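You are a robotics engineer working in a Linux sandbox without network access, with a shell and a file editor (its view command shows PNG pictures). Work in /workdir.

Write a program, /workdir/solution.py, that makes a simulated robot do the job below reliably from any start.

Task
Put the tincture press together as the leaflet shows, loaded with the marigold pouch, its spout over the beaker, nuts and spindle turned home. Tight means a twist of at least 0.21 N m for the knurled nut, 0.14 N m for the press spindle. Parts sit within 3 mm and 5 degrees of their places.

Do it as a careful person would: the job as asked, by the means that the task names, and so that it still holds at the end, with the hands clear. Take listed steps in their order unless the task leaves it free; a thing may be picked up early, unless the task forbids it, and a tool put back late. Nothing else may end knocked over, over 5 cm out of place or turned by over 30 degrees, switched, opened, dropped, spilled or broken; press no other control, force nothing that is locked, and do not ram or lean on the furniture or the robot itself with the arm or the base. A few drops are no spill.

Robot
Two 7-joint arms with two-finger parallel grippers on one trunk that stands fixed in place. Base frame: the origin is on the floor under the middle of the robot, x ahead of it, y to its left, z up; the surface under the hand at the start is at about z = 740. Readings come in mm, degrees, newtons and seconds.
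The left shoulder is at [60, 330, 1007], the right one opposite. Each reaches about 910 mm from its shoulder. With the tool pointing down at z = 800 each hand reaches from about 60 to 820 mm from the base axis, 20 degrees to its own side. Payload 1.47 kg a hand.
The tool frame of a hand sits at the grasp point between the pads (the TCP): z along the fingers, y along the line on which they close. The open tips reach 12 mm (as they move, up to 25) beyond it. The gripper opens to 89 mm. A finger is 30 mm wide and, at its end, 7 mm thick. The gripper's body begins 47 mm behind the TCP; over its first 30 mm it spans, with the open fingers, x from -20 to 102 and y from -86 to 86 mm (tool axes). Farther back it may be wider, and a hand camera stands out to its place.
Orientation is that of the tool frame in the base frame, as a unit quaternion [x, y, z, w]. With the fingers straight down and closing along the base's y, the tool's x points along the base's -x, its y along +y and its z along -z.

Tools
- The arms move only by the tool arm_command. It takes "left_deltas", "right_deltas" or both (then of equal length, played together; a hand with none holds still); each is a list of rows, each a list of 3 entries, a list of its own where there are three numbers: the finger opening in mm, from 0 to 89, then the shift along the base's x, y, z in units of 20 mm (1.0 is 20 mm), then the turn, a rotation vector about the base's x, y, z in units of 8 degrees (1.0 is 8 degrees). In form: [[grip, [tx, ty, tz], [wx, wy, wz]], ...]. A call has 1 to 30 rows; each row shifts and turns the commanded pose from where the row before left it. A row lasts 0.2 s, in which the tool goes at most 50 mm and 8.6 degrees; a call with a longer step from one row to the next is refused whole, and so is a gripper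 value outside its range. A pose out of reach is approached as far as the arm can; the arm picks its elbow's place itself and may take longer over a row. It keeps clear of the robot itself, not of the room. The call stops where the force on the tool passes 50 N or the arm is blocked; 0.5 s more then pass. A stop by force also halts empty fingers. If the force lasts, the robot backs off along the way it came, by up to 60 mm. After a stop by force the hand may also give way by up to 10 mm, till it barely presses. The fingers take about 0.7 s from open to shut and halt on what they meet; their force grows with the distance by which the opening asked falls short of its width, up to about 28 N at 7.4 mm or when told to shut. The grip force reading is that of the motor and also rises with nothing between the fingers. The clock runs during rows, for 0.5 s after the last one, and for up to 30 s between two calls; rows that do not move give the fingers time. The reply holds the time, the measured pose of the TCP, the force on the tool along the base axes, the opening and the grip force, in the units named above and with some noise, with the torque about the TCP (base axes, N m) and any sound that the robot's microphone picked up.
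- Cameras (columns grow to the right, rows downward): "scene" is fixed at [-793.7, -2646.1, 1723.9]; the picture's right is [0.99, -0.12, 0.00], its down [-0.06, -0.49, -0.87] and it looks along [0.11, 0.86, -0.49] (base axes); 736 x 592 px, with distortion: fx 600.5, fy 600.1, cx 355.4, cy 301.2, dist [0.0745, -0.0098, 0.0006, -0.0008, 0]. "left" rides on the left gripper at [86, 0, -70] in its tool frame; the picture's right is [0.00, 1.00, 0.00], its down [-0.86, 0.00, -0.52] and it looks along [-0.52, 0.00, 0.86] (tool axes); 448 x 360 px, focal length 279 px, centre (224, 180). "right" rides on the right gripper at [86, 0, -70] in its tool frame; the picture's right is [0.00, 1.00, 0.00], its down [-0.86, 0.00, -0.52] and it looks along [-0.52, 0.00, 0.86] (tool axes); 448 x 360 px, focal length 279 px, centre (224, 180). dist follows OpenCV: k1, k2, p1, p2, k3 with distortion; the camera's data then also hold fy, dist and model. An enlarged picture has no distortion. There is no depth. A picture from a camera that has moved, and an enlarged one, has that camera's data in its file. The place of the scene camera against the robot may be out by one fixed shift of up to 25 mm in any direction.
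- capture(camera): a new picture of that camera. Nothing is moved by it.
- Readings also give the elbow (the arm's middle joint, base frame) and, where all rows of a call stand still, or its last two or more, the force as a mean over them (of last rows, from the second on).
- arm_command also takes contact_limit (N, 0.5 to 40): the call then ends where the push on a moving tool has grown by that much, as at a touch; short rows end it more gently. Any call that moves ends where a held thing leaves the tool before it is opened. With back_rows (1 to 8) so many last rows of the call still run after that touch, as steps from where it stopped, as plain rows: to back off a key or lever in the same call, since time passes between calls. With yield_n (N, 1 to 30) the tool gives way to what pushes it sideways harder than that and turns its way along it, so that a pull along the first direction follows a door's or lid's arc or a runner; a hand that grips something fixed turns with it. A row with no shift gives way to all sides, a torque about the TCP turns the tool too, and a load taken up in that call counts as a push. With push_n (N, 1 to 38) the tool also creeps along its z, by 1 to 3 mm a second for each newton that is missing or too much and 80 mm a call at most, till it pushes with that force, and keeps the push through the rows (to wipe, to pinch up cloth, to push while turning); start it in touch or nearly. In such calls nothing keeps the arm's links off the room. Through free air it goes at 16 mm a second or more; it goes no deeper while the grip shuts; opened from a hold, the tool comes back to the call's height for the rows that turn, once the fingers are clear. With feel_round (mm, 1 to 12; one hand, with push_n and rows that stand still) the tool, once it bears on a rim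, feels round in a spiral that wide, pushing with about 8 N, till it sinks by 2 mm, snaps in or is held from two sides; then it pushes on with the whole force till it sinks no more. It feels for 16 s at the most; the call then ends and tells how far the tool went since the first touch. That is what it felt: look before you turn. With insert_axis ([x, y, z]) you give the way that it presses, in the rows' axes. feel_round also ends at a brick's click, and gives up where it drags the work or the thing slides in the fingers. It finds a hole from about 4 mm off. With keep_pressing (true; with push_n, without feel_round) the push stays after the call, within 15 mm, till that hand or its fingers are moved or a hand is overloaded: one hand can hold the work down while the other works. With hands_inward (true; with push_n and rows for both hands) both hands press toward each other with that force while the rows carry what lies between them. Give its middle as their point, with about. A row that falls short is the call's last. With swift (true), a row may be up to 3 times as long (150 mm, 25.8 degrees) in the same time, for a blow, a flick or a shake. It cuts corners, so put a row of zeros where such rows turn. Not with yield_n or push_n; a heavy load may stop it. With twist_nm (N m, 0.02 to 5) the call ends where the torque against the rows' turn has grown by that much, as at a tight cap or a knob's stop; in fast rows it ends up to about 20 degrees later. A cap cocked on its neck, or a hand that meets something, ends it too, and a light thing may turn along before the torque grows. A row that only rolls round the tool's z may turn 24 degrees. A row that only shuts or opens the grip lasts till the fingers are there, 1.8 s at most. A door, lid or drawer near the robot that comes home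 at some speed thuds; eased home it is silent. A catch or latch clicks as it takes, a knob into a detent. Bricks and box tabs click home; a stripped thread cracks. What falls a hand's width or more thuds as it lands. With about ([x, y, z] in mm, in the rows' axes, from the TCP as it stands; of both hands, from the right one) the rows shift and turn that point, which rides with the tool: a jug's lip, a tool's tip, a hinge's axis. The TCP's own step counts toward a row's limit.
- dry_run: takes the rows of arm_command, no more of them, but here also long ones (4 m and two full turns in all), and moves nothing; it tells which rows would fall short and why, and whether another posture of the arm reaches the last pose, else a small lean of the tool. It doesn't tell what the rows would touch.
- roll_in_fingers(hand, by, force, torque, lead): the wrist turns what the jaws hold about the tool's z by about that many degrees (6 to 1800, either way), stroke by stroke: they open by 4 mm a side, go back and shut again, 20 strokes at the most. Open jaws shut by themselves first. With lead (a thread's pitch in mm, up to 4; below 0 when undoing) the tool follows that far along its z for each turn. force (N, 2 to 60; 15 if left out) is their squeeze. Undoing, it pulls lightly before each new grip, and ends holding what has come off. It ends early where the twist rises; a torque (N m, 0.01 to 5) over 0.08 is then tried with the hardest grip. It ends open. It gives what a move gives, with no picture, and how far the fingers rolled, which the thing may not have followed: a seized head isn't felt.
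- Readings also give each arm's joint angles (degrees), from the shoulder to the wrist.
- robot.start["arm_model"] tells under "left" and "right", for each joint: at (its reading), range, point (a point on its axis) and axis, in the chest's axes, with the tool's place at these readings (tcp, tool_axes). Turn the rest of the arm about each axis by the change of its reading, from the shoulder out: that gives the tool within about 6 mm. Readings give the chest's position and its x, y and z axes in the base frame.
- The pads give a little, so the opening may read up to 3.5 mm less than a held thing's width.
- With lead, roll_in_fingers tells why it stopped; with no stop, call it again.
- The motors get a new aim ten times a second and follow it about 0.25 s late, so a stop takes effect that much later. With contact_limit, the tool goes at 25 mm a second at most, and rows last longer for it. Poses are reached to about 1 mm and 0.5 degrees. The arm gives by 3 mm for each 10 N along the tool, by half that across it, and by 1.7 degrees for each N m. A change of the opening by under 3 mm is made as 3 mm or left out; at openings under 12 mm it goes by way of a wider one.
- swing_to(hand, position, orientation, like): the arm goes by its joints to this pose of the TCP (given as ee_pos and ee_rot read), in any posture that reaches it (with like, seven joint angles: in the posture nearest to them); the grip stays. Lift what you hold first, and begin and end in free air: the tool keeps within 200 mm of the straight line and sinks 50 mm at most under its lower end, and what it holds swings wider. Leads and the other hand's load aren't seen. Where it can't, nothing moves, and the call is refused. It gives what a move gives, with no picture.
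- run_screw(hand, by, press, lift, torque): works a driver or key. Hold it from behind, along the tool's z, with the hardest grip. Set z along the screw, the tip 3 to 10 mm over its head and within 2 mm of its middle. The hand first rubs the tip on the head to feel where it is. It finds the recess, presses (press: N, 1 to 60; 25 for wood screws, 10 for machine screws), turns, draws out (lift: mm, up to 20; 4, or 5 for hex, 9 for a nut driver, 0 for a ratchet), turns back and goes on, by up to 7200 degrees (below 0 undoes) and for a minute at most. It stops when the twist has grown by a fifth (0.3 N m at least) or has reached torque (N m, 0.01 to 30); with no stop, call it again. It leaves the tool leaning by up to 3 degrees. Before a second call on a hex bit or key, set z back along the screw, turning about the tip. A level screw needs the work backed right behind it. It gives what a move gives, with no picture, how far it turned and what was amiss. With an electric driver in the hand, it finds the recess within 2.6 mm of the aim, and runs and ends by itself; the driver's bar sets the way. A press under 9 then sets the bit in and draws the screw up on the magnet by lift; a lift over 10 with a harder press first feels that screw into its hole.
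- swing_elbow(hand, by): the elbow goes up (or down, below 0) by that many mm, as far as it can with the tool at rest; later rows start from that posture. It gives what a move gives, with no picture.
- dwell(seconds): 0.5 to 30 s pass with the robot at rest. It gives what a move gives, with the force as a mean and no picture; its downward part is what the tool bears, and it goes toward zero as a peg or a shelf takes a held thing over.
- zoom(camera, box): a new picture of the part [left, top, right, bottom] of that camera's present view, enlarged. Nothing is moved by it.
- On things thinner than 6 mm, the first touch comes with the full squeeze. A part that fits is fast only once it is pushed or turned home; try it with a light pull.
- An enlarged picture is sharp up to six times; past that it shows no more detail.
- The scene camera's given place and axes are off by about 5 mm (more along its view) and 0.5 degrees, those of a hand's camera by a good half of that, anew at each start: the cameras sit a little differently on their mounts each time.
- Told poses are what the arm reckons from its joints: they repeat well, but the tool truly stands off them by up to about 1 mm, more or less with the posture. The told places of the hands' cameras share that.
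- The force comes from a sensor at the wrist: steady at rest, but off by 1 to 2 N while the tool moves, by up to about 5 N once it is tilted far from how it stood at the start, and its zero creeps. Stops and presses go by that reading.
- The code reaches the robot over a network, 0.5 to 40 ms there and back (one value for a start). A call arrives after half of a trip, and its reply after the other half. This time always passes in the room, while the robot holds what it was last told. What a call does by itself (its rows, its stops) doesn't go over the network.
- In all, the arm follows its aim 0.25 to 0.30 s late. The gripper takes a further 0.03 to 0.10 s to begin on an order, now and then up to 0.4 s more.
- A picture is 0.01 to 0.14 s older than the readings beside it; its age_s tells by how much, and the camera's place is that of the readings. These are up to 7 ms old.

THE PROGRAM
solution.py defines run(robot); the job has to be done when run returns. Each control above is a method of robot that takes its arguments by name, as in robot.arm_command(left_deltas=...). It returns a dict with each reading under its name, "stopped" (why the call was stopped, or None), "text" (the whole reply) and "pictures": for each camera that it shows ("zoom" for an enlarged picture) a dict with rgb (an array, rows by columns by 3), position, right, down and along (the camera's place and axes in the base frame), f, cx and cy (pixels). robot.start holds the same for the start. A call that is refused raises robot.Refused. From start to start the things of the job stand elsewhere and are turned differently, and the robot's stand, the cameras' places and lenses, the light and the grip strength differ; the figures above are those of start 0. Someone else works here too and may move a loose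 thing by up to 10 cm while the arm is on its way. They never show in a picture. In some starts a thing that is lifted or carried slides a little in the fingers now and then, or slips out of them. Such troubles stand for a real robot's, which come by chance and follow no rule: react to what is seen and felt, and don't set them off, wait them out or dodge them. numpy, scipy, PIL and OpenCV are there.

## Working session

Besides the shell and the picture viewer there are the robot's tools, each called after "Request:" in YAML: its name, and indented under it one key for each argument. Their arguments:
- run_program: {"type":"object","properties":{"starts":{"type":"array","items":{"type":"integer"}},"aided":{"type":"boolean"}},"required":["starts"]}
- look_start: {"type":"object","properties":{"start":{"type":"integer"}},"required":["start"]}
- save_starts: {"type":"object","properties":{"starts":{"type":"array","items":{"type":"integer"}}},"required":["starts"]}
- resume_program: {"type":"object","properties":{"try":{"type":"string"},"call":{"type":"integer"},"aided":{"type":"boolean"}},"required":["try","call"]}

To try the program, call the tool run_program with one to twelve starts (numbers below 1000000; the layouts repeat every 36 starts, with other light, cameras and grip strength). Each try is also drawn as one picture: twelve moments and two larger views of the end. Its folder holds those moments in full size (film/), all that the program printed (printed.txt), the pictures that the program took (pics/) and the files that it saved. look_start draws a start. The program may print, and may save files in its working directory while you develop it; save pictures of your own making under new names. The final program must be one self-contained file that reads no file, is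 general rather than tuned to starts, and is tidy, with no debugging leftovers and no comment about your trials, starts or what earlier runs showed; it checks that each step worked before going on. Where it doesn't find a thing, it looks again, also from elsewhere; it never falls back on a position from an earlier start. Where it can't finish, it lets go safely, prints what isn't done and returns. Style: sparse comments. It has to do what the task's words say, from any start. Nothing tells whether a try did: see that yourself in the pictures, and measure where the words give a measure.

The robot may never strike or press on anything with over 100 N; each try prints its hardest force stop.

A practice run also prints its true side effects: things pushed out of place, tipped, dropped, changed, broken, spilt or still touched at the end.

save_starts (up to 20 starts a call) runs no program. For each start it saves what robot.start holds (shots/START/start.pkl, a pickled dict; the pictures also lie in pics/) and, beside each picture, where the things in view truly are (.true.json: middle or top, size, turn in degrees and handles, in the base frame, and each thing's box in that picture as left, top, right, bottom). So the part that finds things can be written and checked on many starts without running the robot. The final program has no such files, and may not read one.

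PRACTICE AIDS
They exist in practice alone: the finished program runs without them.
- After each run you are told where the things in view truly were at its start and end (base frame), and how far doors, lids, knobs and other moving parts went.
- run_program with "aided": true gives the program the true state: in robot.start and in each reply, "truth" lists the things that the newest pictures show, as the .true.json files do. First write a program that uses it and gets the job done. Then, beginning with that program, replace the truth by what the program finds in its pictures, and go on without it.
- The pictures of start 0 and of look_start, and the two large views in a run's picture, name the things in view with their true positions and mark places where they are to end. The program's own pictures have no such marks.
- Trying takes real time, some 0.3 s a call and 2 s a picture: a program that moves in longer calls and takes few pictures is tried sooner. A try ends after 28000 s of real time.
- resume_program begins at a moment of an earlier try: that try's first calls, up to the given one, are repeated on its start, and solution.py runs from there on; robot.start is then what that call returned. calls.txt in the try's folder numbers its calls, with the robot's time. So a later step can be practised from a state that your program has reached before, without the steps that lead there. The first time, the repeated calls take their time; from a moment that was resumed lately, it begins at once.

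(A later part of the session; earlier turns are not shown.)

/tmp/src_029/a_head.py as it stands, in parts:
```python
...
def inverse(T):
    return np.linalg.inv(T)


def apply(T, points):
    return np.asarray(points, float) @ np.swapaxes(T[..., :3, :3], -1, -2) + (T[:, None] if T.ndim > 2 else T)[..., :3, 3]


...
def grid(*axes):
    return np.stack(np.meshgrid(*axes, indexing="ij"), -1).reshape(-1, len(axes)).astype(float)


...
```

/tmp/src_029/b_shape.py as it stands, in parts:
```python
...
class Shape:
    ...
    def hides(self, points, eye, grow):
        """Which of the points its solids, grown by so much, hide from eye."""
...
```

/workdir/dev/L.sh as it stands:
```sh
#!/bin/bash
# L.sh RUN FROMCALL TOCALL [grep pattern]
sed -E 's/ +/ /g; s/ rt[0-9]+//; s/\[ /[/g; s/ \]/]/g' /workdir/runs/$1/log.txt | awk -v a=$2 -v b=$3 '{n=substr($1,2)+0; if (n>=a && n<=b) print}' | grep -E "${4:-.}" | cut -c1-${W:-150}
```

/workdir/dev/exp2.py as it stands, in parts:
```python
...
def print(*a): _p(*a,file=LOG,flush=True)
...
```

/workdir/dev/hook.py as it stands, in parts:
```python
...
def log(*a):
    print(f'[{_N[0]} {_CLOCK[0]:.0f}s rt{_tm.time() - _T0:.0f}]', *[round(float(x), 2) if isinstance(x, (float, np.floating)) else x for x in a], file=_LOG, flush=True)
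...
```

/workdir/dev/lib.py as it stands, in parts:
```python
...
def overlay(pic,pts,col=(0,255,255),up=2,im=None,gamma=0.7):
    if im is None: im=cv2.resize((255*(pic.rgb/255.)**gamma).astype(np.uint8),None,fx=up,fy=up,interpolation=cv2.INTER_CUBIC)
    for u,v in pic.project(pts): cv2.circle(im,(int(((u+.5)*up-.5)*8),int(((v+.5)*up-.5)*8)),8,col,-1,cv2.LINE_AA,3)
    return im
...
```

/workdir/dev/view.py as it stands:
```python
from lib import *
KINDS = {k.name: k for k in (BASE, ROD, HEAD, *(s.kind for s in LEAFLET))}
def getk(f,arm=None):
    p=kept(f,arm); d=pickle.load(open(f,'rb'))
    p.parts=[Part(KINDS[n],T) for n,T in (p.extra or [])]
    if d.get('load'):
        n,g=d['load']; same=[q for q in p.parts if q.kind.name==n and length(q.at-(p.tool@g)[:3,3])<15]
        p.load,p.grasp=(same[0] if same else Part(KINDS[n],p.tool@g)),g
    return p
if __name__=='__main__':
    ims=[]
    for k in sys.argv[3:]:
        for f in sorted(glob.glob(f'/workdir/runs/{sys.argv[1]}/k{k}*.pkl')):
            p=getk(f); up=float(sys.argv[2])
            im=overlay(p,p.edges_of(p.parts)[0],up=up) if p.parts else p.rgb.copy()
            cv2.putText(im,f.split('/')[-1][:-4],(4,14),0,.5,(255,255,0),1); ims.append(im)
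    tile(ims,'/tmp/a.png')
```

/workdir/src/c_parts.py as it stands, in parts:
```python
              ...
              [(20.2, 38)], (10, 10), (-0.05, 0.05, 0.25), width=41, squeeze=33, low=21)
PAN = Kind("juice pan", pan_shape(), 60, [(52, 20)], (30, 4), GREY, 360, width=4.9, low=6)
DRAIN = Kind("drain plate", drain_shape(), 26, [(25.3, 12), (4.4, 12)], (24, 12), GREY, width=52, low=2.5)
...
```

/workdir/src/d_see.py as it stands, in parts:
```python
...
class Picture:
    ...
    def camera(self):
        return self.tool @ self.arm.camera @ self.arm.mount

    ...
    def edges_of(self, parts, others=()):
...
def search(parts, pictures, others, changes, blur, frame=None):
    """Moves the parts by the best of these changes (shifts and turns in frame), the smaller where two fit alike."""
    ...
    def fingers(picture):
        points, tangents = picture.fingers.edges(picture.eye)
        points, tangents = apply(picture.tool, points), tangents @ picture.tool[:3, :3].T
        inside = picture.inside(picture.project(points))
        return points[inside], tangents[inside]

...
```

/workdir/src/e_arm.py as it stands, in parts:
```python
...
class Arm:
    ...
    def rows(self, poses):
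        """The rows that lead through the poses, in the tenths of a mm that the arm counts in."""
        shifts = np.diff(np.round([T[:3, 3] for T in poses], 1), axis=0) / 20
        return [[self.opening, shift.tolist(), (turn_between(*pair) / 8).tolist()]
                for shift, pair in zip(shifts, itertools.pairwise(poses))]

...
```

```bash
cd /workdir && W=165 dev/L.sh 039_start110 0 10000 | awk '{t=substr($2,1,length($2)-2)+0; if (t>345 && t<412) print}' | sed -E 's/^\[[0-9]+ /[/; s/juice pan//' | head -70; W=200 dev/L.sh 039_start110 0 10000 "TROUBLE|SWUNG|JAM|LEFT"
```

```text
[348s] down -3.34 False [-0.12 0.01 -0.15] [0.34 -0.6]
[348s] RESULT (0, 0) True [0.39 -0.75 -0.84 -2.94 -1.21 -0.2]
[351s] load  0.6 0.6 0.6 [-0.07 -0.02 -0.09 0.13 -0.01 0.07] ERR [1.3 0.5 1.6] yaw -0.1 tilt 1/0.3 true [707.3 -31. 966.]
[354s] entry (0, 0) [-0.04 -0.04 0.19 0.04 -0.12 -0.06] ERR [1. 0.2 1.4] yaw -0.1 tilt 0/0.1 true [707.3 -30. 956.]
[357s] down 148.79 False [-0.1 0.15 -0.37] [-0.24 -0.44]
[358s] stall 148.89 [0.03 0.06 -0.03] [0.03 -0.01 0.]
[358s] load  0.61 0.61 0.61 [-0.03 -0.02 0.02 0.03 0.06 -0.04] ERR [1.9 -0.3 1.7] yaw -0.2 tilt 0/0.1 true [706.3 -30. 946.]
[360s] down 138.34 True [-1.6 0.85 0.73] [-0.47 0.2]
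[361s] stall 136.84 [-2.68 0.93 0.91] [0. 0.04 -0.12]
[361s] load  0.33 0.58 0.61 [0.08 0.75 -5.44 -0.06 0.62 0.92] ERR [1. 0.7 5.3] yaw -0.4 tilt 2/0.6 true [706.3 -29.8 925.]
[364s] down 126.01 True [1. 1.65 -0.07] [-1.39 0.39]
[365s] stall 126.09 [-0.09 0.76 1.14] [0.04 -0.03 -0.12]
[365s] load  0.58 0.61 0.62 [0.2 -0.03 0.08 -0.13 0.35 -0.09] ERR [0.7 0.6 8.1] yaw -0.5 tilt 3/1.1 true [706.3 -29.8 917.]
[367s] down 125.68 True [1.1 1.15 -0.47] [-1.13 0.46]
[368s] stall 125.81 [1.33 2.41 0.41] [0.04 -0.04 -0.18]
[368s] load  0.55 0.57 0.59 [0.23 0.15 -0.02 -0.01 0.3 -0.] ERR [0.7 0.7 9.6] yaw -0.3 tilt 4/1.7 true [706.3 -29.8 915.]
[371s] down 124.15 True [1.4 1.75 -0.97] [-1.73 1.15]
[372s] stall 124.29 [0.28 0.52 0.43] [0.02 -0.05 -0.1]
[372s] load  0.54 0.55 0.63 [-1.09 -0.59 -1.15 0.1 3.25 0.12] ERR [2.1 -0.2 10.9] yaw -0.1 tilt 5/4.8 true [706.3 -29.8 911.]
[375s] load  0.51 0.59 0.59 [-1.12 0.37 -2.54 0.04 0.94 0.33] ERR [1.8 -1.5 10.5] yaw 0.4 tilt 6/5.6 true [706.3 -29.8 954.]
[375s] TROUBLE Trouble('the  did not go down to its seat') [array([339.7, 410. , 1130.2]), array([664.7, -53.3, 1004.5])] [([696.0, -30.0, 974.0], 6)]
[380s] load  0.63 0.62 0.62 [-0.03 -0.16 0.1 -0.06 0.05 0.02] ERR [1.9 0.2 3.7] yaw 0.6 tilt 3/0.1 true [579.3 179.8 783.]
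[388s] PLAN  direct 37.39 right 4.9 [119.34 -10. 0.] [119.82 -10. 0.] [581.19 180.37 740.81] [708.3 -29.65 798.52]
[395s] frame 0.66 [0.45 -0.21 0. 0. 0. 0.06]
[397s] seat 0.64 [-0.27 0.06 0.44 0. 0. -0.1] [708.49 -29.8 798.96] 143.82 
[401s] hover  0.81 [0.19 1.09 0.] ERR [2.1 0.6 0.8] yaw 0.3 tilt 0/0.0 true [579.3 180.8 740.]
[405s] low 0.63 [-0.02 -0.37 0.] ERR [2.1 0.3 0.8] yaw 0.2 tilt 0/0.0 true [579.3 180.8 740.]
[407s] grip 5.6 27.6 [0.29 -0.21 -0.13] grasp [0.61 0. -0.63] y -0.19
[409s] STOP stopped in row 10 (right hand): the held thing left the tool; the commanded pose is now the measured one
[409s] TROUBLE Lost('the  slipped from the fingers') [array([339.8, 410.1, 1130.]), array([536.8, 161.4, 818.9])] [([570.0, 182.0, 750.0], 0)]
[343 375s] TROUBLE Trouble('the juice pan did not go down to its seat') [array([339.7, 410. , 1130.2]), array([664.7, -53.3, 1004.5])] [([696.0, -30.0, 974.0], 6)]
[377 409s] TROUBLE Lost('the juice pan slipped from the fingers') [array([339.8, 410.1, 1130.]), array([536.8, 161.4, 818.9])] [([570.0, 182.0, 750.0], 0)]
[467 477s] TROUBLE Lost('the juice pan slipped from the fingers') [array([340.1, 410.2, 1129.9]), array([538.1, 161. , 817.8])] [([564.0, 178.0, 750.0], 0)]
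[726 748s] TROUBLE Trouble('the juice pan did not go down to its seat') [array([340. , 410.6, 1130.1]), array([663.3, -48.2, 907.3])] [([696.0, -29.0, 876.0], 6)]
[756 783s] TROUBLE Lost('the juice pan is not where it was') [array([340. , 410.2, 1130.1]), array([661.8, -6.7, 967.8])] [([696.0, -30.0, 808.0], 0)]
[943 891s] TROUBLE Lost('no juice pan was found') [array([340.2, 410.2, 1129.6]), array([387.5, -429.2, 1129.8])] [([696.0, -30.0, 808.0], 0)]
```

```bash
cd /workdir && python - <<'EOF'
import re,glob,numpy as np
H=[]
for d in sorted(glob.glob('runs/039_start*')):
    add=0; rows=[]
    for l in open(d+'/log.txt'):
        if 'ENTRY' in l: add=108.4; rows.append('|')
        if ' entry' in l: add=0; rows.append('|')
        m=re.search(r'down (\S+) (True|False) \[(.*?)\]',l)
        if m and m[2]=='True': rows.append(f'{float(m[1])+add:.0f}')
    print(d[-8:],' '.join(rows))
EOF
W=165 dev/L.sh 039_start110 640 730 | sed -E 's/^\[[0-9]+ /[/; s/juice pan//' | tail -42
```

```text
start110 | 127 | 153 152 151 | | 150 149 | 151 119 | 153 151 128 108 | | 153 | 152 152 | 151 | 152 | | 138 126 126 124 | | 150 | 150 | 151 125 | 151 | 151 | 150 150 | 152 | 151 | | 152 | | 151 150 | 152 | 127 68
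start116 | | 152 150 138 | | | 152 152 | 152 | | 153 | 152 | 149 120 | 151 | 152 151 | 151 151 127 1
start118 | | 112 | | 148 128 | 153 | 151 151 | 151 148 | 154 | 152 148 126 | | 153 | 151 | 127 -0
start130 | | 151 127 | | | | 151 | | 150 | 153 | 153 151 140 111 | 149 | | -0
start141 | | 150 | 149 | | 151 | 152 | 152 | 152 | 151 | | 152 | 151 | -0
_start72 | | 151 | 109 | 149 126 125 | 152 | 152 | 153 | 152 | 150 | 152 | 152 151 | 149 | 150 | 152 148 129 103 62 -0
[690s] down 43.82 True [-0.08 0.36 0.08] [-0.67 -2.12]
[691s] stall 43.96 [-0.07 0.13 1.28] [0.1 -0.06 0.01]
[691s] load  0.56 0.56 0.56 [-0.29 -0.23 0.16 -0.2 0.06 -0.44] ERR [0.5 0.5 1.1] yaw -0.1 tilt 1/0.6 true [707.3 -33. 950.]
[691s] RESULT (0, -2) False [-0.34 -0.09 0.27 -0.62 -0.03 0.14]
[693s] load  0.56 0.56 0.57 [0.34 0.27 0.09 0. -0.23 0.16] ERR [0.8 0.5 2.1] yaw 0.0 tilt 1/0.5 true [707.3 -33. 964.]
[696s] ENTRY (0, 0) [0.44 0.32 0. 0.11 -0.46 -0.2] ERR [0.7 0.6 1.9] yaw 0.0 tilt 1/0.5 true [707.3 -30. 955.]
[698s] down 40.0 False [-0.31 -0.04 0.01] [-0.46 0.12]
[700s] stall 40.0 [-0.1 -0.02 -0.02] [0.02 -0.01 0.01]
[700s] load  0.57 0.57 0.58 [0.12 -0.06 0.05 -0. -0.04 0.1] ERR [0.8 0.6 1.9] yaw 0.1 tilt 1/0.5 true [706.3 -30. 945.]
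[701s] down 29.85 False [0.19 -0.14 -0.09] [-0.12 0.94]
[702s] stall 29.85 [0.15 -0.17 -0.01] [0.06 0.02 0.]
[702s] load  0.57 0.56 0.59 [0.21 0.29 0.14 -0.04 -0.11 -0.04] ERR [0.8 1.1 1.9] yaw 0.1 tilt 1/0.5 true [706.3 -30. 935.]
[706s] down -2.69 False [0.09 0.06 0.11] [-0.63 0.7]
[706s] RESULT (0, 0) True [-1.23 0.53 0.58 -0.28 0.11 0.36]
[709s] load  0.55 0.55 0.59 [0.37 0.36 0.05 0.13 -0.24 0.18] ERR [-0.6 1.5 2.] yaw -0.6 tilt 1/0.4 true [706.3 -29.8 964.]
[712s] entry (0, 0) [0.05 -0.02 -0.09 -0.14 0.02 0.16] ERR [-0.7 1.1 3.8] yaw -0.6 tilt 1/0.1 true [708.3 -30.8 953.]
[714s] down 150.83 True [-0.03 0.79 -0.23] [-0.66 -0.12]
[715s] stall 151.16 [-1.94 0.98 1.71] [-0.06 0.02 0.01]
[715s] load  0.55 0.55 0.59 [0.25 -0.01 -0.01 0.16 -0.24 0.14] ERR [-1.2 1.6 3.5] yaw -0.5 tilt 2/0.2 true [708.3 -30.8 946.]
[718s] down 150.42 True [0.47 1.09 0.27] [-1.24 0.62]
[719s] stall 150.32 [-0.06 0.8 1.12] [-0.05 0.02 0.01]
[719s] load  0.53 0.54 0.57 [0.16 0.07 0.02 0.12 -0.04 -0.05] ERR [-1.3 1.9 4.7] yaw -0.5 tilt 2/0.3 true [707.3 -30.8 944.]
[720s] load  0.51 0.53 0.56 [0.5 0.39 0.03 0.01 -0.13 0.02] ERR [-1.6 2.5 5.9] yaw 0.5 tilt 2/0.5 true [707.3 -32. 960.]
[723s] entry [-1. -1.] [-0.99 -1.08 -0.24 -0.11 -0.1 0.16] ERR [-1.7 2.2 5.6] yaw 0.4 tilt 2/0.1 true [708.3 -33. 951.]
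[726s] down 152.28 True [-0.36 0.64 0.78] [-1.35 -0.73]
[727s] stall 152.31 [-0.34 0.35 1.07] [0.14 -0.05 0.06]
[727s] load  0.54 0.53 0.55 [-1.4 -1.15 0.14 -0.29 0.33 -0.74] ERR [1.1 0.2 3.1] yaw -1.2 tilt 2/0.6 true [707.3 -31.8 948.]
[728s] load  0.56 0.57 0.58 [0.44 0.43 0.04 0.04 0.02 0.23] ERR [0.3 1.1 3.3] yaw -0.0 tilt 1/0.6 true [707.3 -33. 962.]
[731s] entry [-1. 1.] [-1. 1.13 0.03 -0.05 -0.22 0.15] ERR [0.3 1.2 2.9] yaw -0.6 tilt 1/0.2 true [706.3 -29.8 954.]
[734s] down 148.37 False [0.69 0.17 0.26] [-0.99 0.89]
[735s] stall 148.47 [0.68 0.43 0.07] [0.07 0. -0.05]
[735s] load  0.57 0.57 0.59 [-0.01 -0.05 -0.01 -0.04 0.02 -0.09] ERR [0.4 0.9 2.9] yaw -0.8 tilt 1/0.4 true [706.3 -29.8 944.]
[736s] down 138.36 False [0.39 -0.53 0.26] [-0.98 0.82]
[737s] stall 138.46 [0.26 -0.43 -0.03] [-0.01 0.03 -0.08]
[737s] load  0.57 0.57 0.59 [-0. -0.04 -0.03 -0.03 -0.01 -0.03] ERR [0.3 1.1 2.9] yaw -0.8 tilt 1/0.3 true [706.3 -29.8 934.]
[739s] down 126.74 True [1.59 0.67 -0.34] [-1.06 0.98]
[740s] stall 126.1 [-1.59 0.43 0.32] [0.04 0.1 -0.08]
[740s] load  0.54 0.56 0.57 [1.1 0.52 0.05 -0.1 0.33 -0.04] ERR [-0.5 1.7 6.7] yaw -0.9 tilt 3/0.5 true [706.3 -29.8 918.]
[745s] down 67.55 True [2.29 2.87 -0.94] [-2.8 2.49]
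[746s] stall 67.6 [-1.09 2.27 0.51] [0.12 0.03 -0.09]
[746s] load  0.29 0.51 0.6 [-2.21 -0.72 -3.97 0.02 4.27 0.26] ERR [0.7 0.1 12.] yaw -0.5 tilt 6/4.6 true [706.3 -29.8 850.]
[748s] TROUBLE Trouble('the  did not go down to its seat') [array([340. , 410.6, 1130.1]), array([663.3, -48.2, 907.3])] [([696.0, -29.0, 876.0], 6)]
```

```bash
cd /workdir/dev && W=60 ./L.sh 039_start110 700 730 load | tail -5; cat > t15.py <<'EOF'
from view import *
def mask(p):
    H,W=p.rgb.shape[:2]; px=grid(np.arange(0,W,3),np.arange(0,H,3))
    flat=(px-p.centre)/p.f; pts=p.eye+np.c_[flat,np.ones(len(flat))]@p.camera[:3,:3].T*250
    b=inverse(p.tool); return pts[p.fingers.hides(apply(b,pts),apply(b,p.eye),.8)]
if __name__=='__main__':
    ims=[]
    for f in sys.argv[1:]:
        p=getk(glob.glob('/workdir/runs/'+f)[0]); im=overlay(p,mask(p),col=(255,0,0),up=2)
        ims.append(overlay(p,p.edges_of(p.parts)[0],up=2,im=im))
    cv2.imwrite('/tmp/a.png',np.vstack([np.hstack(ims[:2]),np.hstack(ims[2:])])[...,::-1])
EOF
ls ../runs/039_start110 | grep -E "_7[12][0-9]_"; ls ../runs/036_start130 | grep -E "load|low" | tail -22 | tr '\n' ' '
```

```text
[710 728s] load juice pan 0.56 0.57 0.58 [0.44 0.43 0.04 0.0
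[715 735s] load juice pan 0.57 0.57 0.59 [-0.01 -0.05 -0.01 
[718 737s] load juice pan 0.57 0.57 0.59 [-0. -0.04 -0.03 -0
[721 740s] load juice pan 0.54 0.56 0.57 [1.1 0.52 0.05 -0.1
[725 746s] load juice pan 0.29 0.51 0.6 [-2.21 -0.72 -3.97 0
k136_710_load.pkl
k137_715_load.pkl
k138_718_load.pkl
k139_721_load.pkl
k140_725_load.pkl
k118_617_low.pkl k119_620_load.pkl k120_623_load.pkl k129_652_low.pkl k130_655_load.pkl k132_659_load.pkl k138_684_low.pkl k139_687_load.pkl k141_691_load.pkl k147_833_low.pkl k148_836_load.pkl k150_840_load.pkl k156_973_low.pkl k157_976_load.pkl k159_980_load.pkl k160_984_load.pkl k168_1082_low.pkl k169_1085_load.pkl k171_1089_load.pkl k172_1100_load.pkl k173_1109_load.pkl k174_1116_load.pkl 
```

```bash
cd /workdir && ls && ls src dev && wc -l src/* && cat dev/build.sh && cat src/a_head.py src/b_shape.py
```

```text
__pycache__
dev
pics
runs
shots
solution.py
src
start0
dev:
L.sh
ba.py
base.py
build.sh
collect.py
collect2.py
curves.py
data.py
data2.py
e1.py
e2.py
e3.py
e4.py
e5.py
e6.py
e7.py
exp.py
exp2.py
fing.pkl
fing.py
go.py
hook.py
joint.pkl
joint.py
kin.py
lay.py
lib.py
m24.pkl
mont.py
mounts.pkl
rect.py
showlog.sh
t1.py
t10.py
t11.py
t12.py
t13.py
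t14.py
t15.py
t2.py
t3.py
t4.py
t5.py
t6.py
t7.py
t8.py
t9.py
tw.py
view.py

src:
a_head.py
b_shape.py
c_parts.py
d_see.py
e_arm.py
f_plan.py
g_bench.py
h_job.py
i_run.py
  106 src/a_head.py
  131 src/b_shape.py
  152 src/c_parts.py
  384 src/d_see.py
  172 src/e_arm.py
  140 src/f_plan.py
  134 src/g_bench.py
  418 src/h_job.py
   16 src/i_run.py
 1653 total
#!/bin/bash
# build.sh FILE...: sources + hooks + given dev files; build.sh final: tidy program
cd /workdir
if [ "$1" = final ]; then cat src/*.py | grep -v '# DEV$' > solution.py
else cat src/*.py dev/hook.py "$@" > solution.py; fi
python -m py_compile solution.py && wc -l solution.py
"""Assembles the tincture press.  Lengths are in mm, angles in degrees, poses are 4 x 4 matrices."""
import collections
import functools
import itertools
from dataclasses import dataclass

import cv2
import numpy as np
from scipy import ndimage
from scipy.spatial.transform import Rotation

TABLE = 740.0
UP = np.array([0.0, 0.0, 1.0])


class Trouble(Exception):
    """A step did not work."""


class Lost(Trouble):
    """A loose part is not where it was thought to be."""


# ---------------------------------------------------------------- poses

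def pose(position=(0, 0, 0), turn=(0, 0, 0)):
    """A pose from a position and a rotation vector, or a stack of poses from stacks of them."""
    position, turn = np.broadcast_arrays(np.asarray(position, float), np.asarray(turn, float))
    T = np.tile(np.eye(4), (*position.shape[:-1], 1, 1))
    T[..., :3, :3] = Rotation.from_rotvec(np.radians(turn).reshape(-1, 3)).as_matrix().reshape(T[..., :3, :3].shape)
    T[..., :3, 3] = position
    return T


def spin(angle):
    return pose(turn=np.multiply.outer(angle, UP))


def tool_pose(position, yaw, tilt=0.0, roll=0.0):
    """Fingers down, the camera's side toward yaw; tilt swings the finger tips toward that side."""
    T = spin(yaw) @ pose(turn=np.multiply.outer(tilt, (0, -1, 0)))
    return pose(position) @ T @ pose(turn=np.multiply.outer(np.add(roll, 180), (1, 0, 0)))


def tool_angles(T):
    yaw, pitch, roll = Rotation.from_matrix(T[:3, :3]).as_euler("ZYX", degrees=True)
    return np.array([yaw, -pitch, wrap(roll - 180)])


def inverse(T):
    return np.linalg.inv(T)


def apply(T, points):
    return np.asarray(points, float) @ np.swapaxes(T[..., :3, :3], -1, -2) + (T[:, None] if T.ndim > 2 else T)[..., :3, 3]


def raised(T, height):
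    return pose(height * UP) @ T


def turned(T, turn, about):
    return pose(about, turn) @ pose(-np.asarray(about)) @ T


def turn_between(A, B):
    return Rotation.from_matrix(B[:3, :3] @ A[:3, :3].T).as_rotvec(degrees=True)


def bearing(v):
    return np.degrees(np.arctan2(v[..., 1], v[..., 0]))


def yaw_of(T):
    return bearing(T[..., :3, 0])


def lean_of(T):
    return float(np.degrees(np.arccos(np.clip(T[2, 2], -1, 1))))


def wrap(angle, period=360.0):
    return (angle + period / 2) % period - period / 2


def heading(angle):
    a = np.radians(angle)
    return np.stack([np.cos(a), np.sin(a), 0 * a], -1)


def length(v):
    return np.linalg.norm(v, axis=-1)


def unit(v):
    return v / np.maximum(length(v), 1e-9)[..., None]


def grid(*axes):
    return np.stack(np.meshgrid(*axes, indexing="ij"), -1).reshape(-1, len(axes)).astype(float)


def span(reach, step):
    return np.arange(-reach, reach + step / 2, step)


# ---------------------------------------------------------------- shapes

class Shape:
    """A part in its own frame (origin at the middle of its foot): solids, and the edges that a picture shows."""

    def __init__(self, glass=False):
        self.drums, self.boxes, self.walls, self.sides, self.curves, self.details = [], [], [], [], [], []
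        self.glass = glass

    def drum(self, radius, z0, z1, bore=0.0, at=(0, 0)):
        self.drums.append((*at, bore, radius, z0, z1))
        return self

    def box(self, x0, x1, y0, y1, z0, z1):
        self.boxes.append(np.sort([[x0, y0, z0], [x1, y1, z1]], 0).astype(float))
        return self

    def ring(self, radius, z, at=(0, 0), arc=(0, 360)):
        count = int(np.clip(radius * 3, 24, 72) * (arc[1] - arc[0]) / 360)
        out = heading(arc[0] + (np.arange(count) + 0.5) / count * (arc[1] - arc[0]))
        self.curves.append((radius * out + [*at, z], np.cross(UP, out)))
        return self

    def line(self, a, b, spacing=3.0):
        a, b = np.array([a, b], float)
        count = max(3, int(length(b - a) / spacing))
        self.curves.append((a + (np.arange(count)[:, None] + 0.5) / count * (b - a), np.tile(unit(b - a), (count, 1))))
        return self

    def square(self, half, z):
        for out in heading(np.arange(4) * 90):
            middle, along = half * out + z * UP, 0.75 * half * np.cross(UP, out)
            self.line(middle - along, middle + along, half / 6)
        return self

    def side(self, a, b, z0, z1):
        """An upright face that runs from a to b with the solid on its left; its outline counts as an edge."""
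        self.sides.append((*Shape().line((*a, 0), (*b, 0), 5).curves[0], z0, z1))
        return self

    def wall(self, radius, z0, z1, at=(0, 0)):
        self.walls.append((*at, radius, z0, z1))
        return self

    def edges(self, eye, close=False):
        """Points and tangents of the edges, with the outlines as seen from eye."""
        curves = self.curves + self.details * close
        for points, tangents, z0, z1 in self.sides:
            facing = np.cross(tangents[0], UP) @ (eye - points[0]) > 0
            curves.append((points + (z0 if facing else z1) * UP, tangents))
        for x, y, radius, z0, z1 in self.walls:
            away = eye[:2] - (x, y)
            if length(away) > 1.6 * radius:
                zs = np.linspace(z0, z1, int(np.clip((z1 - z0) / 2, 5, 20)))
                for out in heading(bearing(away) + np.degrees(np.arccos(radius / length(away))) * np.array([-1, 1])):
                    curves.append(((x, y, 0) + radius * out + zs[:, None] * UP, np.tile(UP, (len(zs), 1))))
        return np.vstack([c[0] for c in curves]), np.vstack([c[1] for c in curves])

    def hides(self, points, eye, grow):
        """Which of the points its solids, grown by so much, hide from eye."""
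        hidden = np.zeros(len(points), bool)
        if self.glass:
            return hidden
        ray = eye - points
        ray = np.where(np.abs(ray) < 1e-9, 1e-9, ray)
        for low, high in self.boxes:
            a, b = (low - grow - points) / ray, (high + grow - points) / ray
            enter, leave = np.minimum(a, b).max(1), np.maximum(a, b).min(1)
            hidden |= (enter < leave) & (leave > 0) & (enter < 1)
        for x, y, bore, radius, z0, z1 in self.drums:
            a, b = (z0 - grow - points[:, 2]) / ray[:, 2], (z1 + grow - points[:, 2]) / ray[:, 2]
            enter, leave = np.maximum(np.minimum(a, b), 0), np.minimum(np.maximum(a, b), 1)
            start, way = points[:, :2] - (x, y), ray[:, :2]
            nearest = np.clip(-(start * way).sum(1) / (way * way).sum(1), enter, np.maximum(enter, leave))
            near, r0, r1 = (length(start + t[:, None] * way) for t in (nearest, enter, leave))
            hidden |= (enter < leave) & (near < radius + grow) & (np.maximum(r0, r1) > (bore - grow if bore else -1))
        return hidden

    def prisms(self, T):
        """The solids at pose T as rows of x, y, yaw, half sizes, radius, bore and top."""
        rows = [(x, y, z1, 0, 0, radius, bore) for x, y, bore, radius, _, z1 in self.drums]
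        rows += [(*(low + high)[:2] / 2, high[2], *(high - low)[:2] / 2, 0, 0) for low, high in self.boxes]
        rows = np.array(rows, float)
        tops = apply(T, rows[:, :3])
        return np.column_stack([tops[:, :2], np.full(len(rows), yaw_of(T)), rows[:, 3:], tops[:, 2]])

    def underside(self):
        points = [(x, y, z0) + radius * heading(np.arange(0, 360, min(60, 600 / radius)))
                  for x, y, _, radius, z0, _ in self.drums]
        points += [grid(*(np.linspace(a, b, 2 + int((b - a) / 12)) for a, b in zip(low[:2], high[:2])), low[2:])
                   for low, high in self.boxes]
        return np.vstack(points)


def finger_reach(gap):
    """How far the finger tips stand beyond the TCP."""
    return np.sqrt(55 ** 2 - (np.clip(gap, 0, 89) / 2 - 8.985) ** 2) - 30.04


def finger_shape(gap):
    shape, y, z = Shape(), gap / 2, finger_reach(gap)
    lines = [((-12, 0.12, -1.4), (11, 0.12, -1.4), 1.4), ((-14.5, 0.12, -5), (-14.5, 0.12, -34), 1.4),
             ((16.13, 7.04, -4), (16.13, 7.04, -9 if gap > 70 else -12 if gap > 30 else -26), 0.6),
             ((16.13, 2.8, -2.66), (16.13, 6.2, -2.66), 0.35)]
    if gap < 60:
        lines.append(((7.83, 14.07, -12), (7.83, 14.07, -30), 1.5))
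    if gap < 30:
        lines.append(((7.83, 9.5, -11.47), (7.83, 12.3, -11.47), 0.35))
    for s in (-1, 1):
        for a, b, spacing in lines:
            shape.line(np.add(a, (0, y, z)) * (1, s, 1), np.add(b, (0, y, z)) * (1, s, 1), spacing)
        shape.box(-15, 16, s * y, s * (y + 7), z - 45, z - 1)
        shape.box(-8, 8, s * (y + 7), s * (y + 14), z - 45, z - 11)
        shape.box(-14, 14, s * (y + 2), s * (y + 50), -75, z - 35)
    return shape


def gripper_balls(gap):
    """The gripper and its camera as rows of x, y, z and radius in the tool frame."""
    y, z = gap / 2, finger_reach(gap)
    half = [grid((-16, -8, 0, 8, 16), (y, y + 7), z - np.array([0, 12, 24, 36]), [0]),
            grid((-8, 0, 8), [y + 14], z - np.array([9, 19, 29]), [0]),
            np.linspace((0, y + 9, z - 44, 14), (0, 42 + 0.38 * gap, -41 - 0.3 * gap, 14), 4),
            np.linspace((0, 42 + 0.38 * gap, -41 - 0.3 * gap, 14), (0, 40, -100, 14), 4)[1:],
            [(4, 30, -70, 25), (4, 10, -70, 25), (0, 16, -110, 38), (0, 16, -135, 38)]]
    half = np.vstack(half)
    middle = [[(-45, 0, -92, 20), (-45, 0, -110, 20), (93, 0, -80, 23), (72, 0, -95, 14), (52, 0, -110, 14)],
              grid([0], [0], np.arange(-160, -281, -30), [43])]
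    return np.vstack([half, half * (1, -1, 1, 1), *middle])
```

```bash
cd /workdir && cat src/c_parts.py
```

```text
# ---------------------------------------------------------------- the parts

RODS = ((0, 72), (0, -72))
ROD_TOP = 211.4


@dataclass(eq=False)
class Kind:
    name: str
    shape: Shape
    radius: float       # of the room that it takes on the table
    rings: list         # radius and height of the circles that it is spotted by
    probe: tuple        # radius and height of the circle where its colour is read
    tint: tuple         # log of red to green and of blue to green against the table's, and their scatter
    period: float = 0   # the turn after which it looks the same; 0 if it is round
    width: float = 0    # between the fingers
    squeeze: float = 0  # the opening asked while it is held
    low: float = 0      # of the finger tips above its foot
    lift: float = 45    # till it is free of where it stood
    stand: float = 0    # of its foot above the table, in the rack
    rack: Shape = None  # the piece of the rack that it stands in


def base_shape():
    shape = Shape().drum(33, 0, 58).drum(40, 0, 16).box(-45, 50, -97, 97, 0, 13).box(-112, 0, -42, 42, 0, 13)
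    shape.ring(33, 58).ring(40, 14).ring(22, 16, (-80.3, 0)).ring(24.8, 16, (-80.3, 0))
    shape.side((50, -76), (50, 76), 0, 13).side((-112, 24), (-112, -24), 0, 13)
    shape.side((28, 97), (-34, 97), 0, 13).side((-34, -97), (28, -97), 0, 13)
    shape.side((-49, 92), (-104, 43), 0, 13).side((-104, -43), (-49, -92), 0, 13)
    for at in RODS:
        shape.drum(10.9, 0, 58, at=at).ring(10.9, 58, at)
    return shape


def pan_shape():
    shape = Shape().drum(52.3, 0, 4).drum(52.3, 0, 20, 51).drum(4, 0, 11.5).box(-73, -52, -6.2, 6.2, 2, 12)
    shape.ring(52.25, 20.1, arc=(-170, 170)).ring(50.8, 20.1, arc=(-170, 170)).ring(2.7, 12).ring(4.05, 11.1)
    for s, at in zip((1, -1), RODS):
        shape.drum(12, 0, 5, 4.5, at).box(-8, 8, s * 52, s * 66, 0, 5)
        shape.ring(12, 5, at, (s * 90 - 125, s * 90 + 125)).ring(4.35, 5, at)
        for y, z in ((6.25, 11.8), (5, 11.8), (6.2, 2.3)):
            shape.line((-55, s * y, z), (-72, s * y, z), 1.5)
    return shape


def bar_shape():
    shape = Shape().box(-14, 14, -88, 88, 0, 16).drum(12, 16, 24, 6.4).ring(12, 24).ring(7.8, 24)
    for s, at in zip((1, -1), RODS):
        shape.ring(4.6, 16, at).side((s * 13.9, -s * 84), (s * 13.9, s * 84), 0, 16).side((s * 11, s * 88), (-s * 11, s * 88), 0, 16)
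    return shape


def wheel_shape():
    shape = Shape().drum(38, 2, 8, 30).drum(35, 0, 10, 33).box(-12, 12, -12, 12, 0, 20)
    shape.ring(39, 5).ring(29, 5).square(12, 20).square(7.3, 20)
    for out in heading(np.arange(4) * 90):
        for across in (-4, 4):
            shape.line(*(r * out + across * np.cross(UP, out) + 5 * UP for r in (14, 27)))
    return shape


def drain_shape():
    shape = Shape().drum(26, 0, 12).ring(25, 12).ring(4.4, 12).wall(25.6, 1, 11)
    shape.details = round_shape(26, 12, [(r + step, 12) for r in (9.6, 13.6, 17.6, 21.6) for step in (0, 1.35)]).curves
    return shape


def spindle_shape():
    shape = Shape().drum(5, 0, 57).drum(6, 57, 85).drum(13.5, 85, 99).drum(4.9, 99, 115)
    return shape.ring(13.7, 99).ring(13.8, 85.5).wall(14, 86, 98).wall(5, 36, 55)


def head_shape():
    shape = Shape().box(-4.9, 4.9, -4.9, 4.9, 0, 16).square(5, 16.2).square(5, 0)
    for corner in 5 * np.sqrt(2) * heading(45 + np.arange(4) * 90):
        shape.line(corner + 2 * UP, corner + 15 * UP, 2)
    return shape


def round_shape(radius, height, rings, bore=0.0, wall=None, glass=False):
    shape = Shape(glass).drum(radius, 0, height, bore)
    for ring in rings:
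        shape.ring(*ring)
    return shape.wall(radius, *wall) if wall else shape


GREY = (-0.15, 0.15, 0.2)
GOLD = (-0.03, -0.7, 0.2)
BASE = Kind("press base", base_shape(), 100, [(33, 58), (40, 14)], (22, 58), (-0.7, 0.1, 0.2), 360)
ROD = Kind("rod", Shape().drum(3.84, 58, ROD_TOP - 1).ring(3, ROD_TOP).wall(3.84, 120, 182).wall(4, 189, 207), 4, [], (), ())
BEAKER = Kind("beaker", round_shape(21, 38, [(21, 38), (19.45, 38), (21, 0.5)], wall=(2, 36), glass=True), 21,
              [(20.2, 38)], (10, 10), (-0.05, 0.05, 0.25), width=41, squeeze=33, low=21)
PAN = Kind("juice pan", pan_shape(), 60, [(52, 20)], (30, 4), GREY, 360, width=4.9, low=6)
DRAIN = Kind("drain plate", drain_shape(), 26, [(25.3, 12), (4.4, 12)], (24, 12), GREY, width=52, low=2.5)
BASKET = Kind("press basket", round_shape(29, 62, [(29.1, 62), (26.8, 62), (29, 0)], 26.7, (4, 58)), 29,
              [(28, 62)], (28, 62), GREY, width=57.5, low=42)
POUCH = Kind("marigold pouch", Shape().drum(23.5, 6, 36).drum(20, 0, 42).ring(24.3, 28).ring(20.5, 42).wall(24.3, 12, 30), 25,
             [(23.5, 32)], (12, 42), (-0.05, -0.25, 0.12), width=46.5, squeeze=38.5, low=28)
PLATE = Kind("pressing plate", round_shape(26, 8, [(26, 8), (26, 0.5), (11.9, 24), (7.8, 24), (12, 8)]).drum(12, 8, 24, 5.5).wall(12, 9, 23),
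             26, [(26, 8), (12, 24), (8, 24)], (20, 8), GREY, width=23.7, low=10)
TUBE = Kind("spacer tube", round_shape(9, 112, [(8.9, 112), (5.85, 112), (9, 0)], 4.7, (6, 108)), 9,
            [(9, 112), (5.5, 112)], (7.5, 112), GREY, width=17.6, low=91, lift=55,
            stand=8, rack=Shape().box(-22, 22, -28, 28, -8, 0).drum(4, 0, 55))
BAR = Kind("crossbar", bar_shape(), 20, [(12, 24), (7.5, 24)], (10, 24), GOLD, 180, width=28, low=2.5)
NUT = Kind("knurled nut", Shape().drum(13.5, 5, 15).drum(13, 5, 16, 4.3).drum(9, 0, 5).ring(13.05, 16).ring(4.3, 16).ring(13.7, 5).wall(14, 6, 14),
           14, [(13.5, 16), (4.3, 16)], (9, 16), GOLD, width=27.7, low=3.5)
SPINDLE = Kind("press spindle", spindle_shape(), 14, [(13.7, 99)], (10.5, 99), GREY, width=27.7, low=83,
               stand=4, rack=Shape().box(-25, 25, -25, 25, -4, 32))
HEAD = Kind("square head of the spindle", head_shape(), 7, [], (), (), 90)
WHEEL = Kind("handwheel", wheel_shape(), 39, [(39, 5), (29, 5)], (34, 9), (0.9, 0.15, 0.3), 90, width=23.9, low=11.5)


@dataclass(eq=False)
class Step:
    kind: Kind
    onto: Kind
    seat: tuple         # of its foot in the frame of that part, where it is let go
    depth: float        # that it slides on
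    sink: float = 0     # that it goes on from there, by its weight or its thread
    pitch: float = 0
    tight: float = 0    # N m


LEAFLET = (
    Step(BEAKER, BASE, (-80.3, 0, 14), 4),
    Step(PAN, BASE, (0, 0, 58), ROD_TOP - 58),
    Step(DRAIN, PAN, (0, 0, 4), 8),
    Step(BASKET, DRAIN, (0, 0, 0), 12),
    Step(POUCH, BASKET, (0, 0, 34), 28, 22),
    Step(PLATE, BASKET, (0, 0, 54), 8),
    *(Step(TUBE, BASE, (*at, 63), ROD_TOP - 63) for at in RODS),
    Step(BAR, BASE, (0, 0, 175), ROD_TOP - 175),
    *(Step(NUT, BASE, (*at, 198.5), ROD_TOP - 198.5, 7.5, 1.25, 0.21) for at in RODS),
    Step(SPINDLE, BAR, (0, 0, -34), 58, 11.8, 3, 0.14),
    Step(WHEEL, HEAD, (0, 0, 0), 16),
)


class Part:
    def __init__(self, kind, place):
        self.kind, self.shape, self.place = kind, kind.shape, place

    @property
    def at(self):
        return self.place[:3, 3]

    def outline(self, margin):
        """Points round the part, so far out."""
        points = self.shape.edges(np.array([500.0, 0.0, 500.0]))[0]
        return apply(self.place, (points[::3, None] + margin * heading(np.arange(0, 360, 90))).reshape(-1, 3))
```

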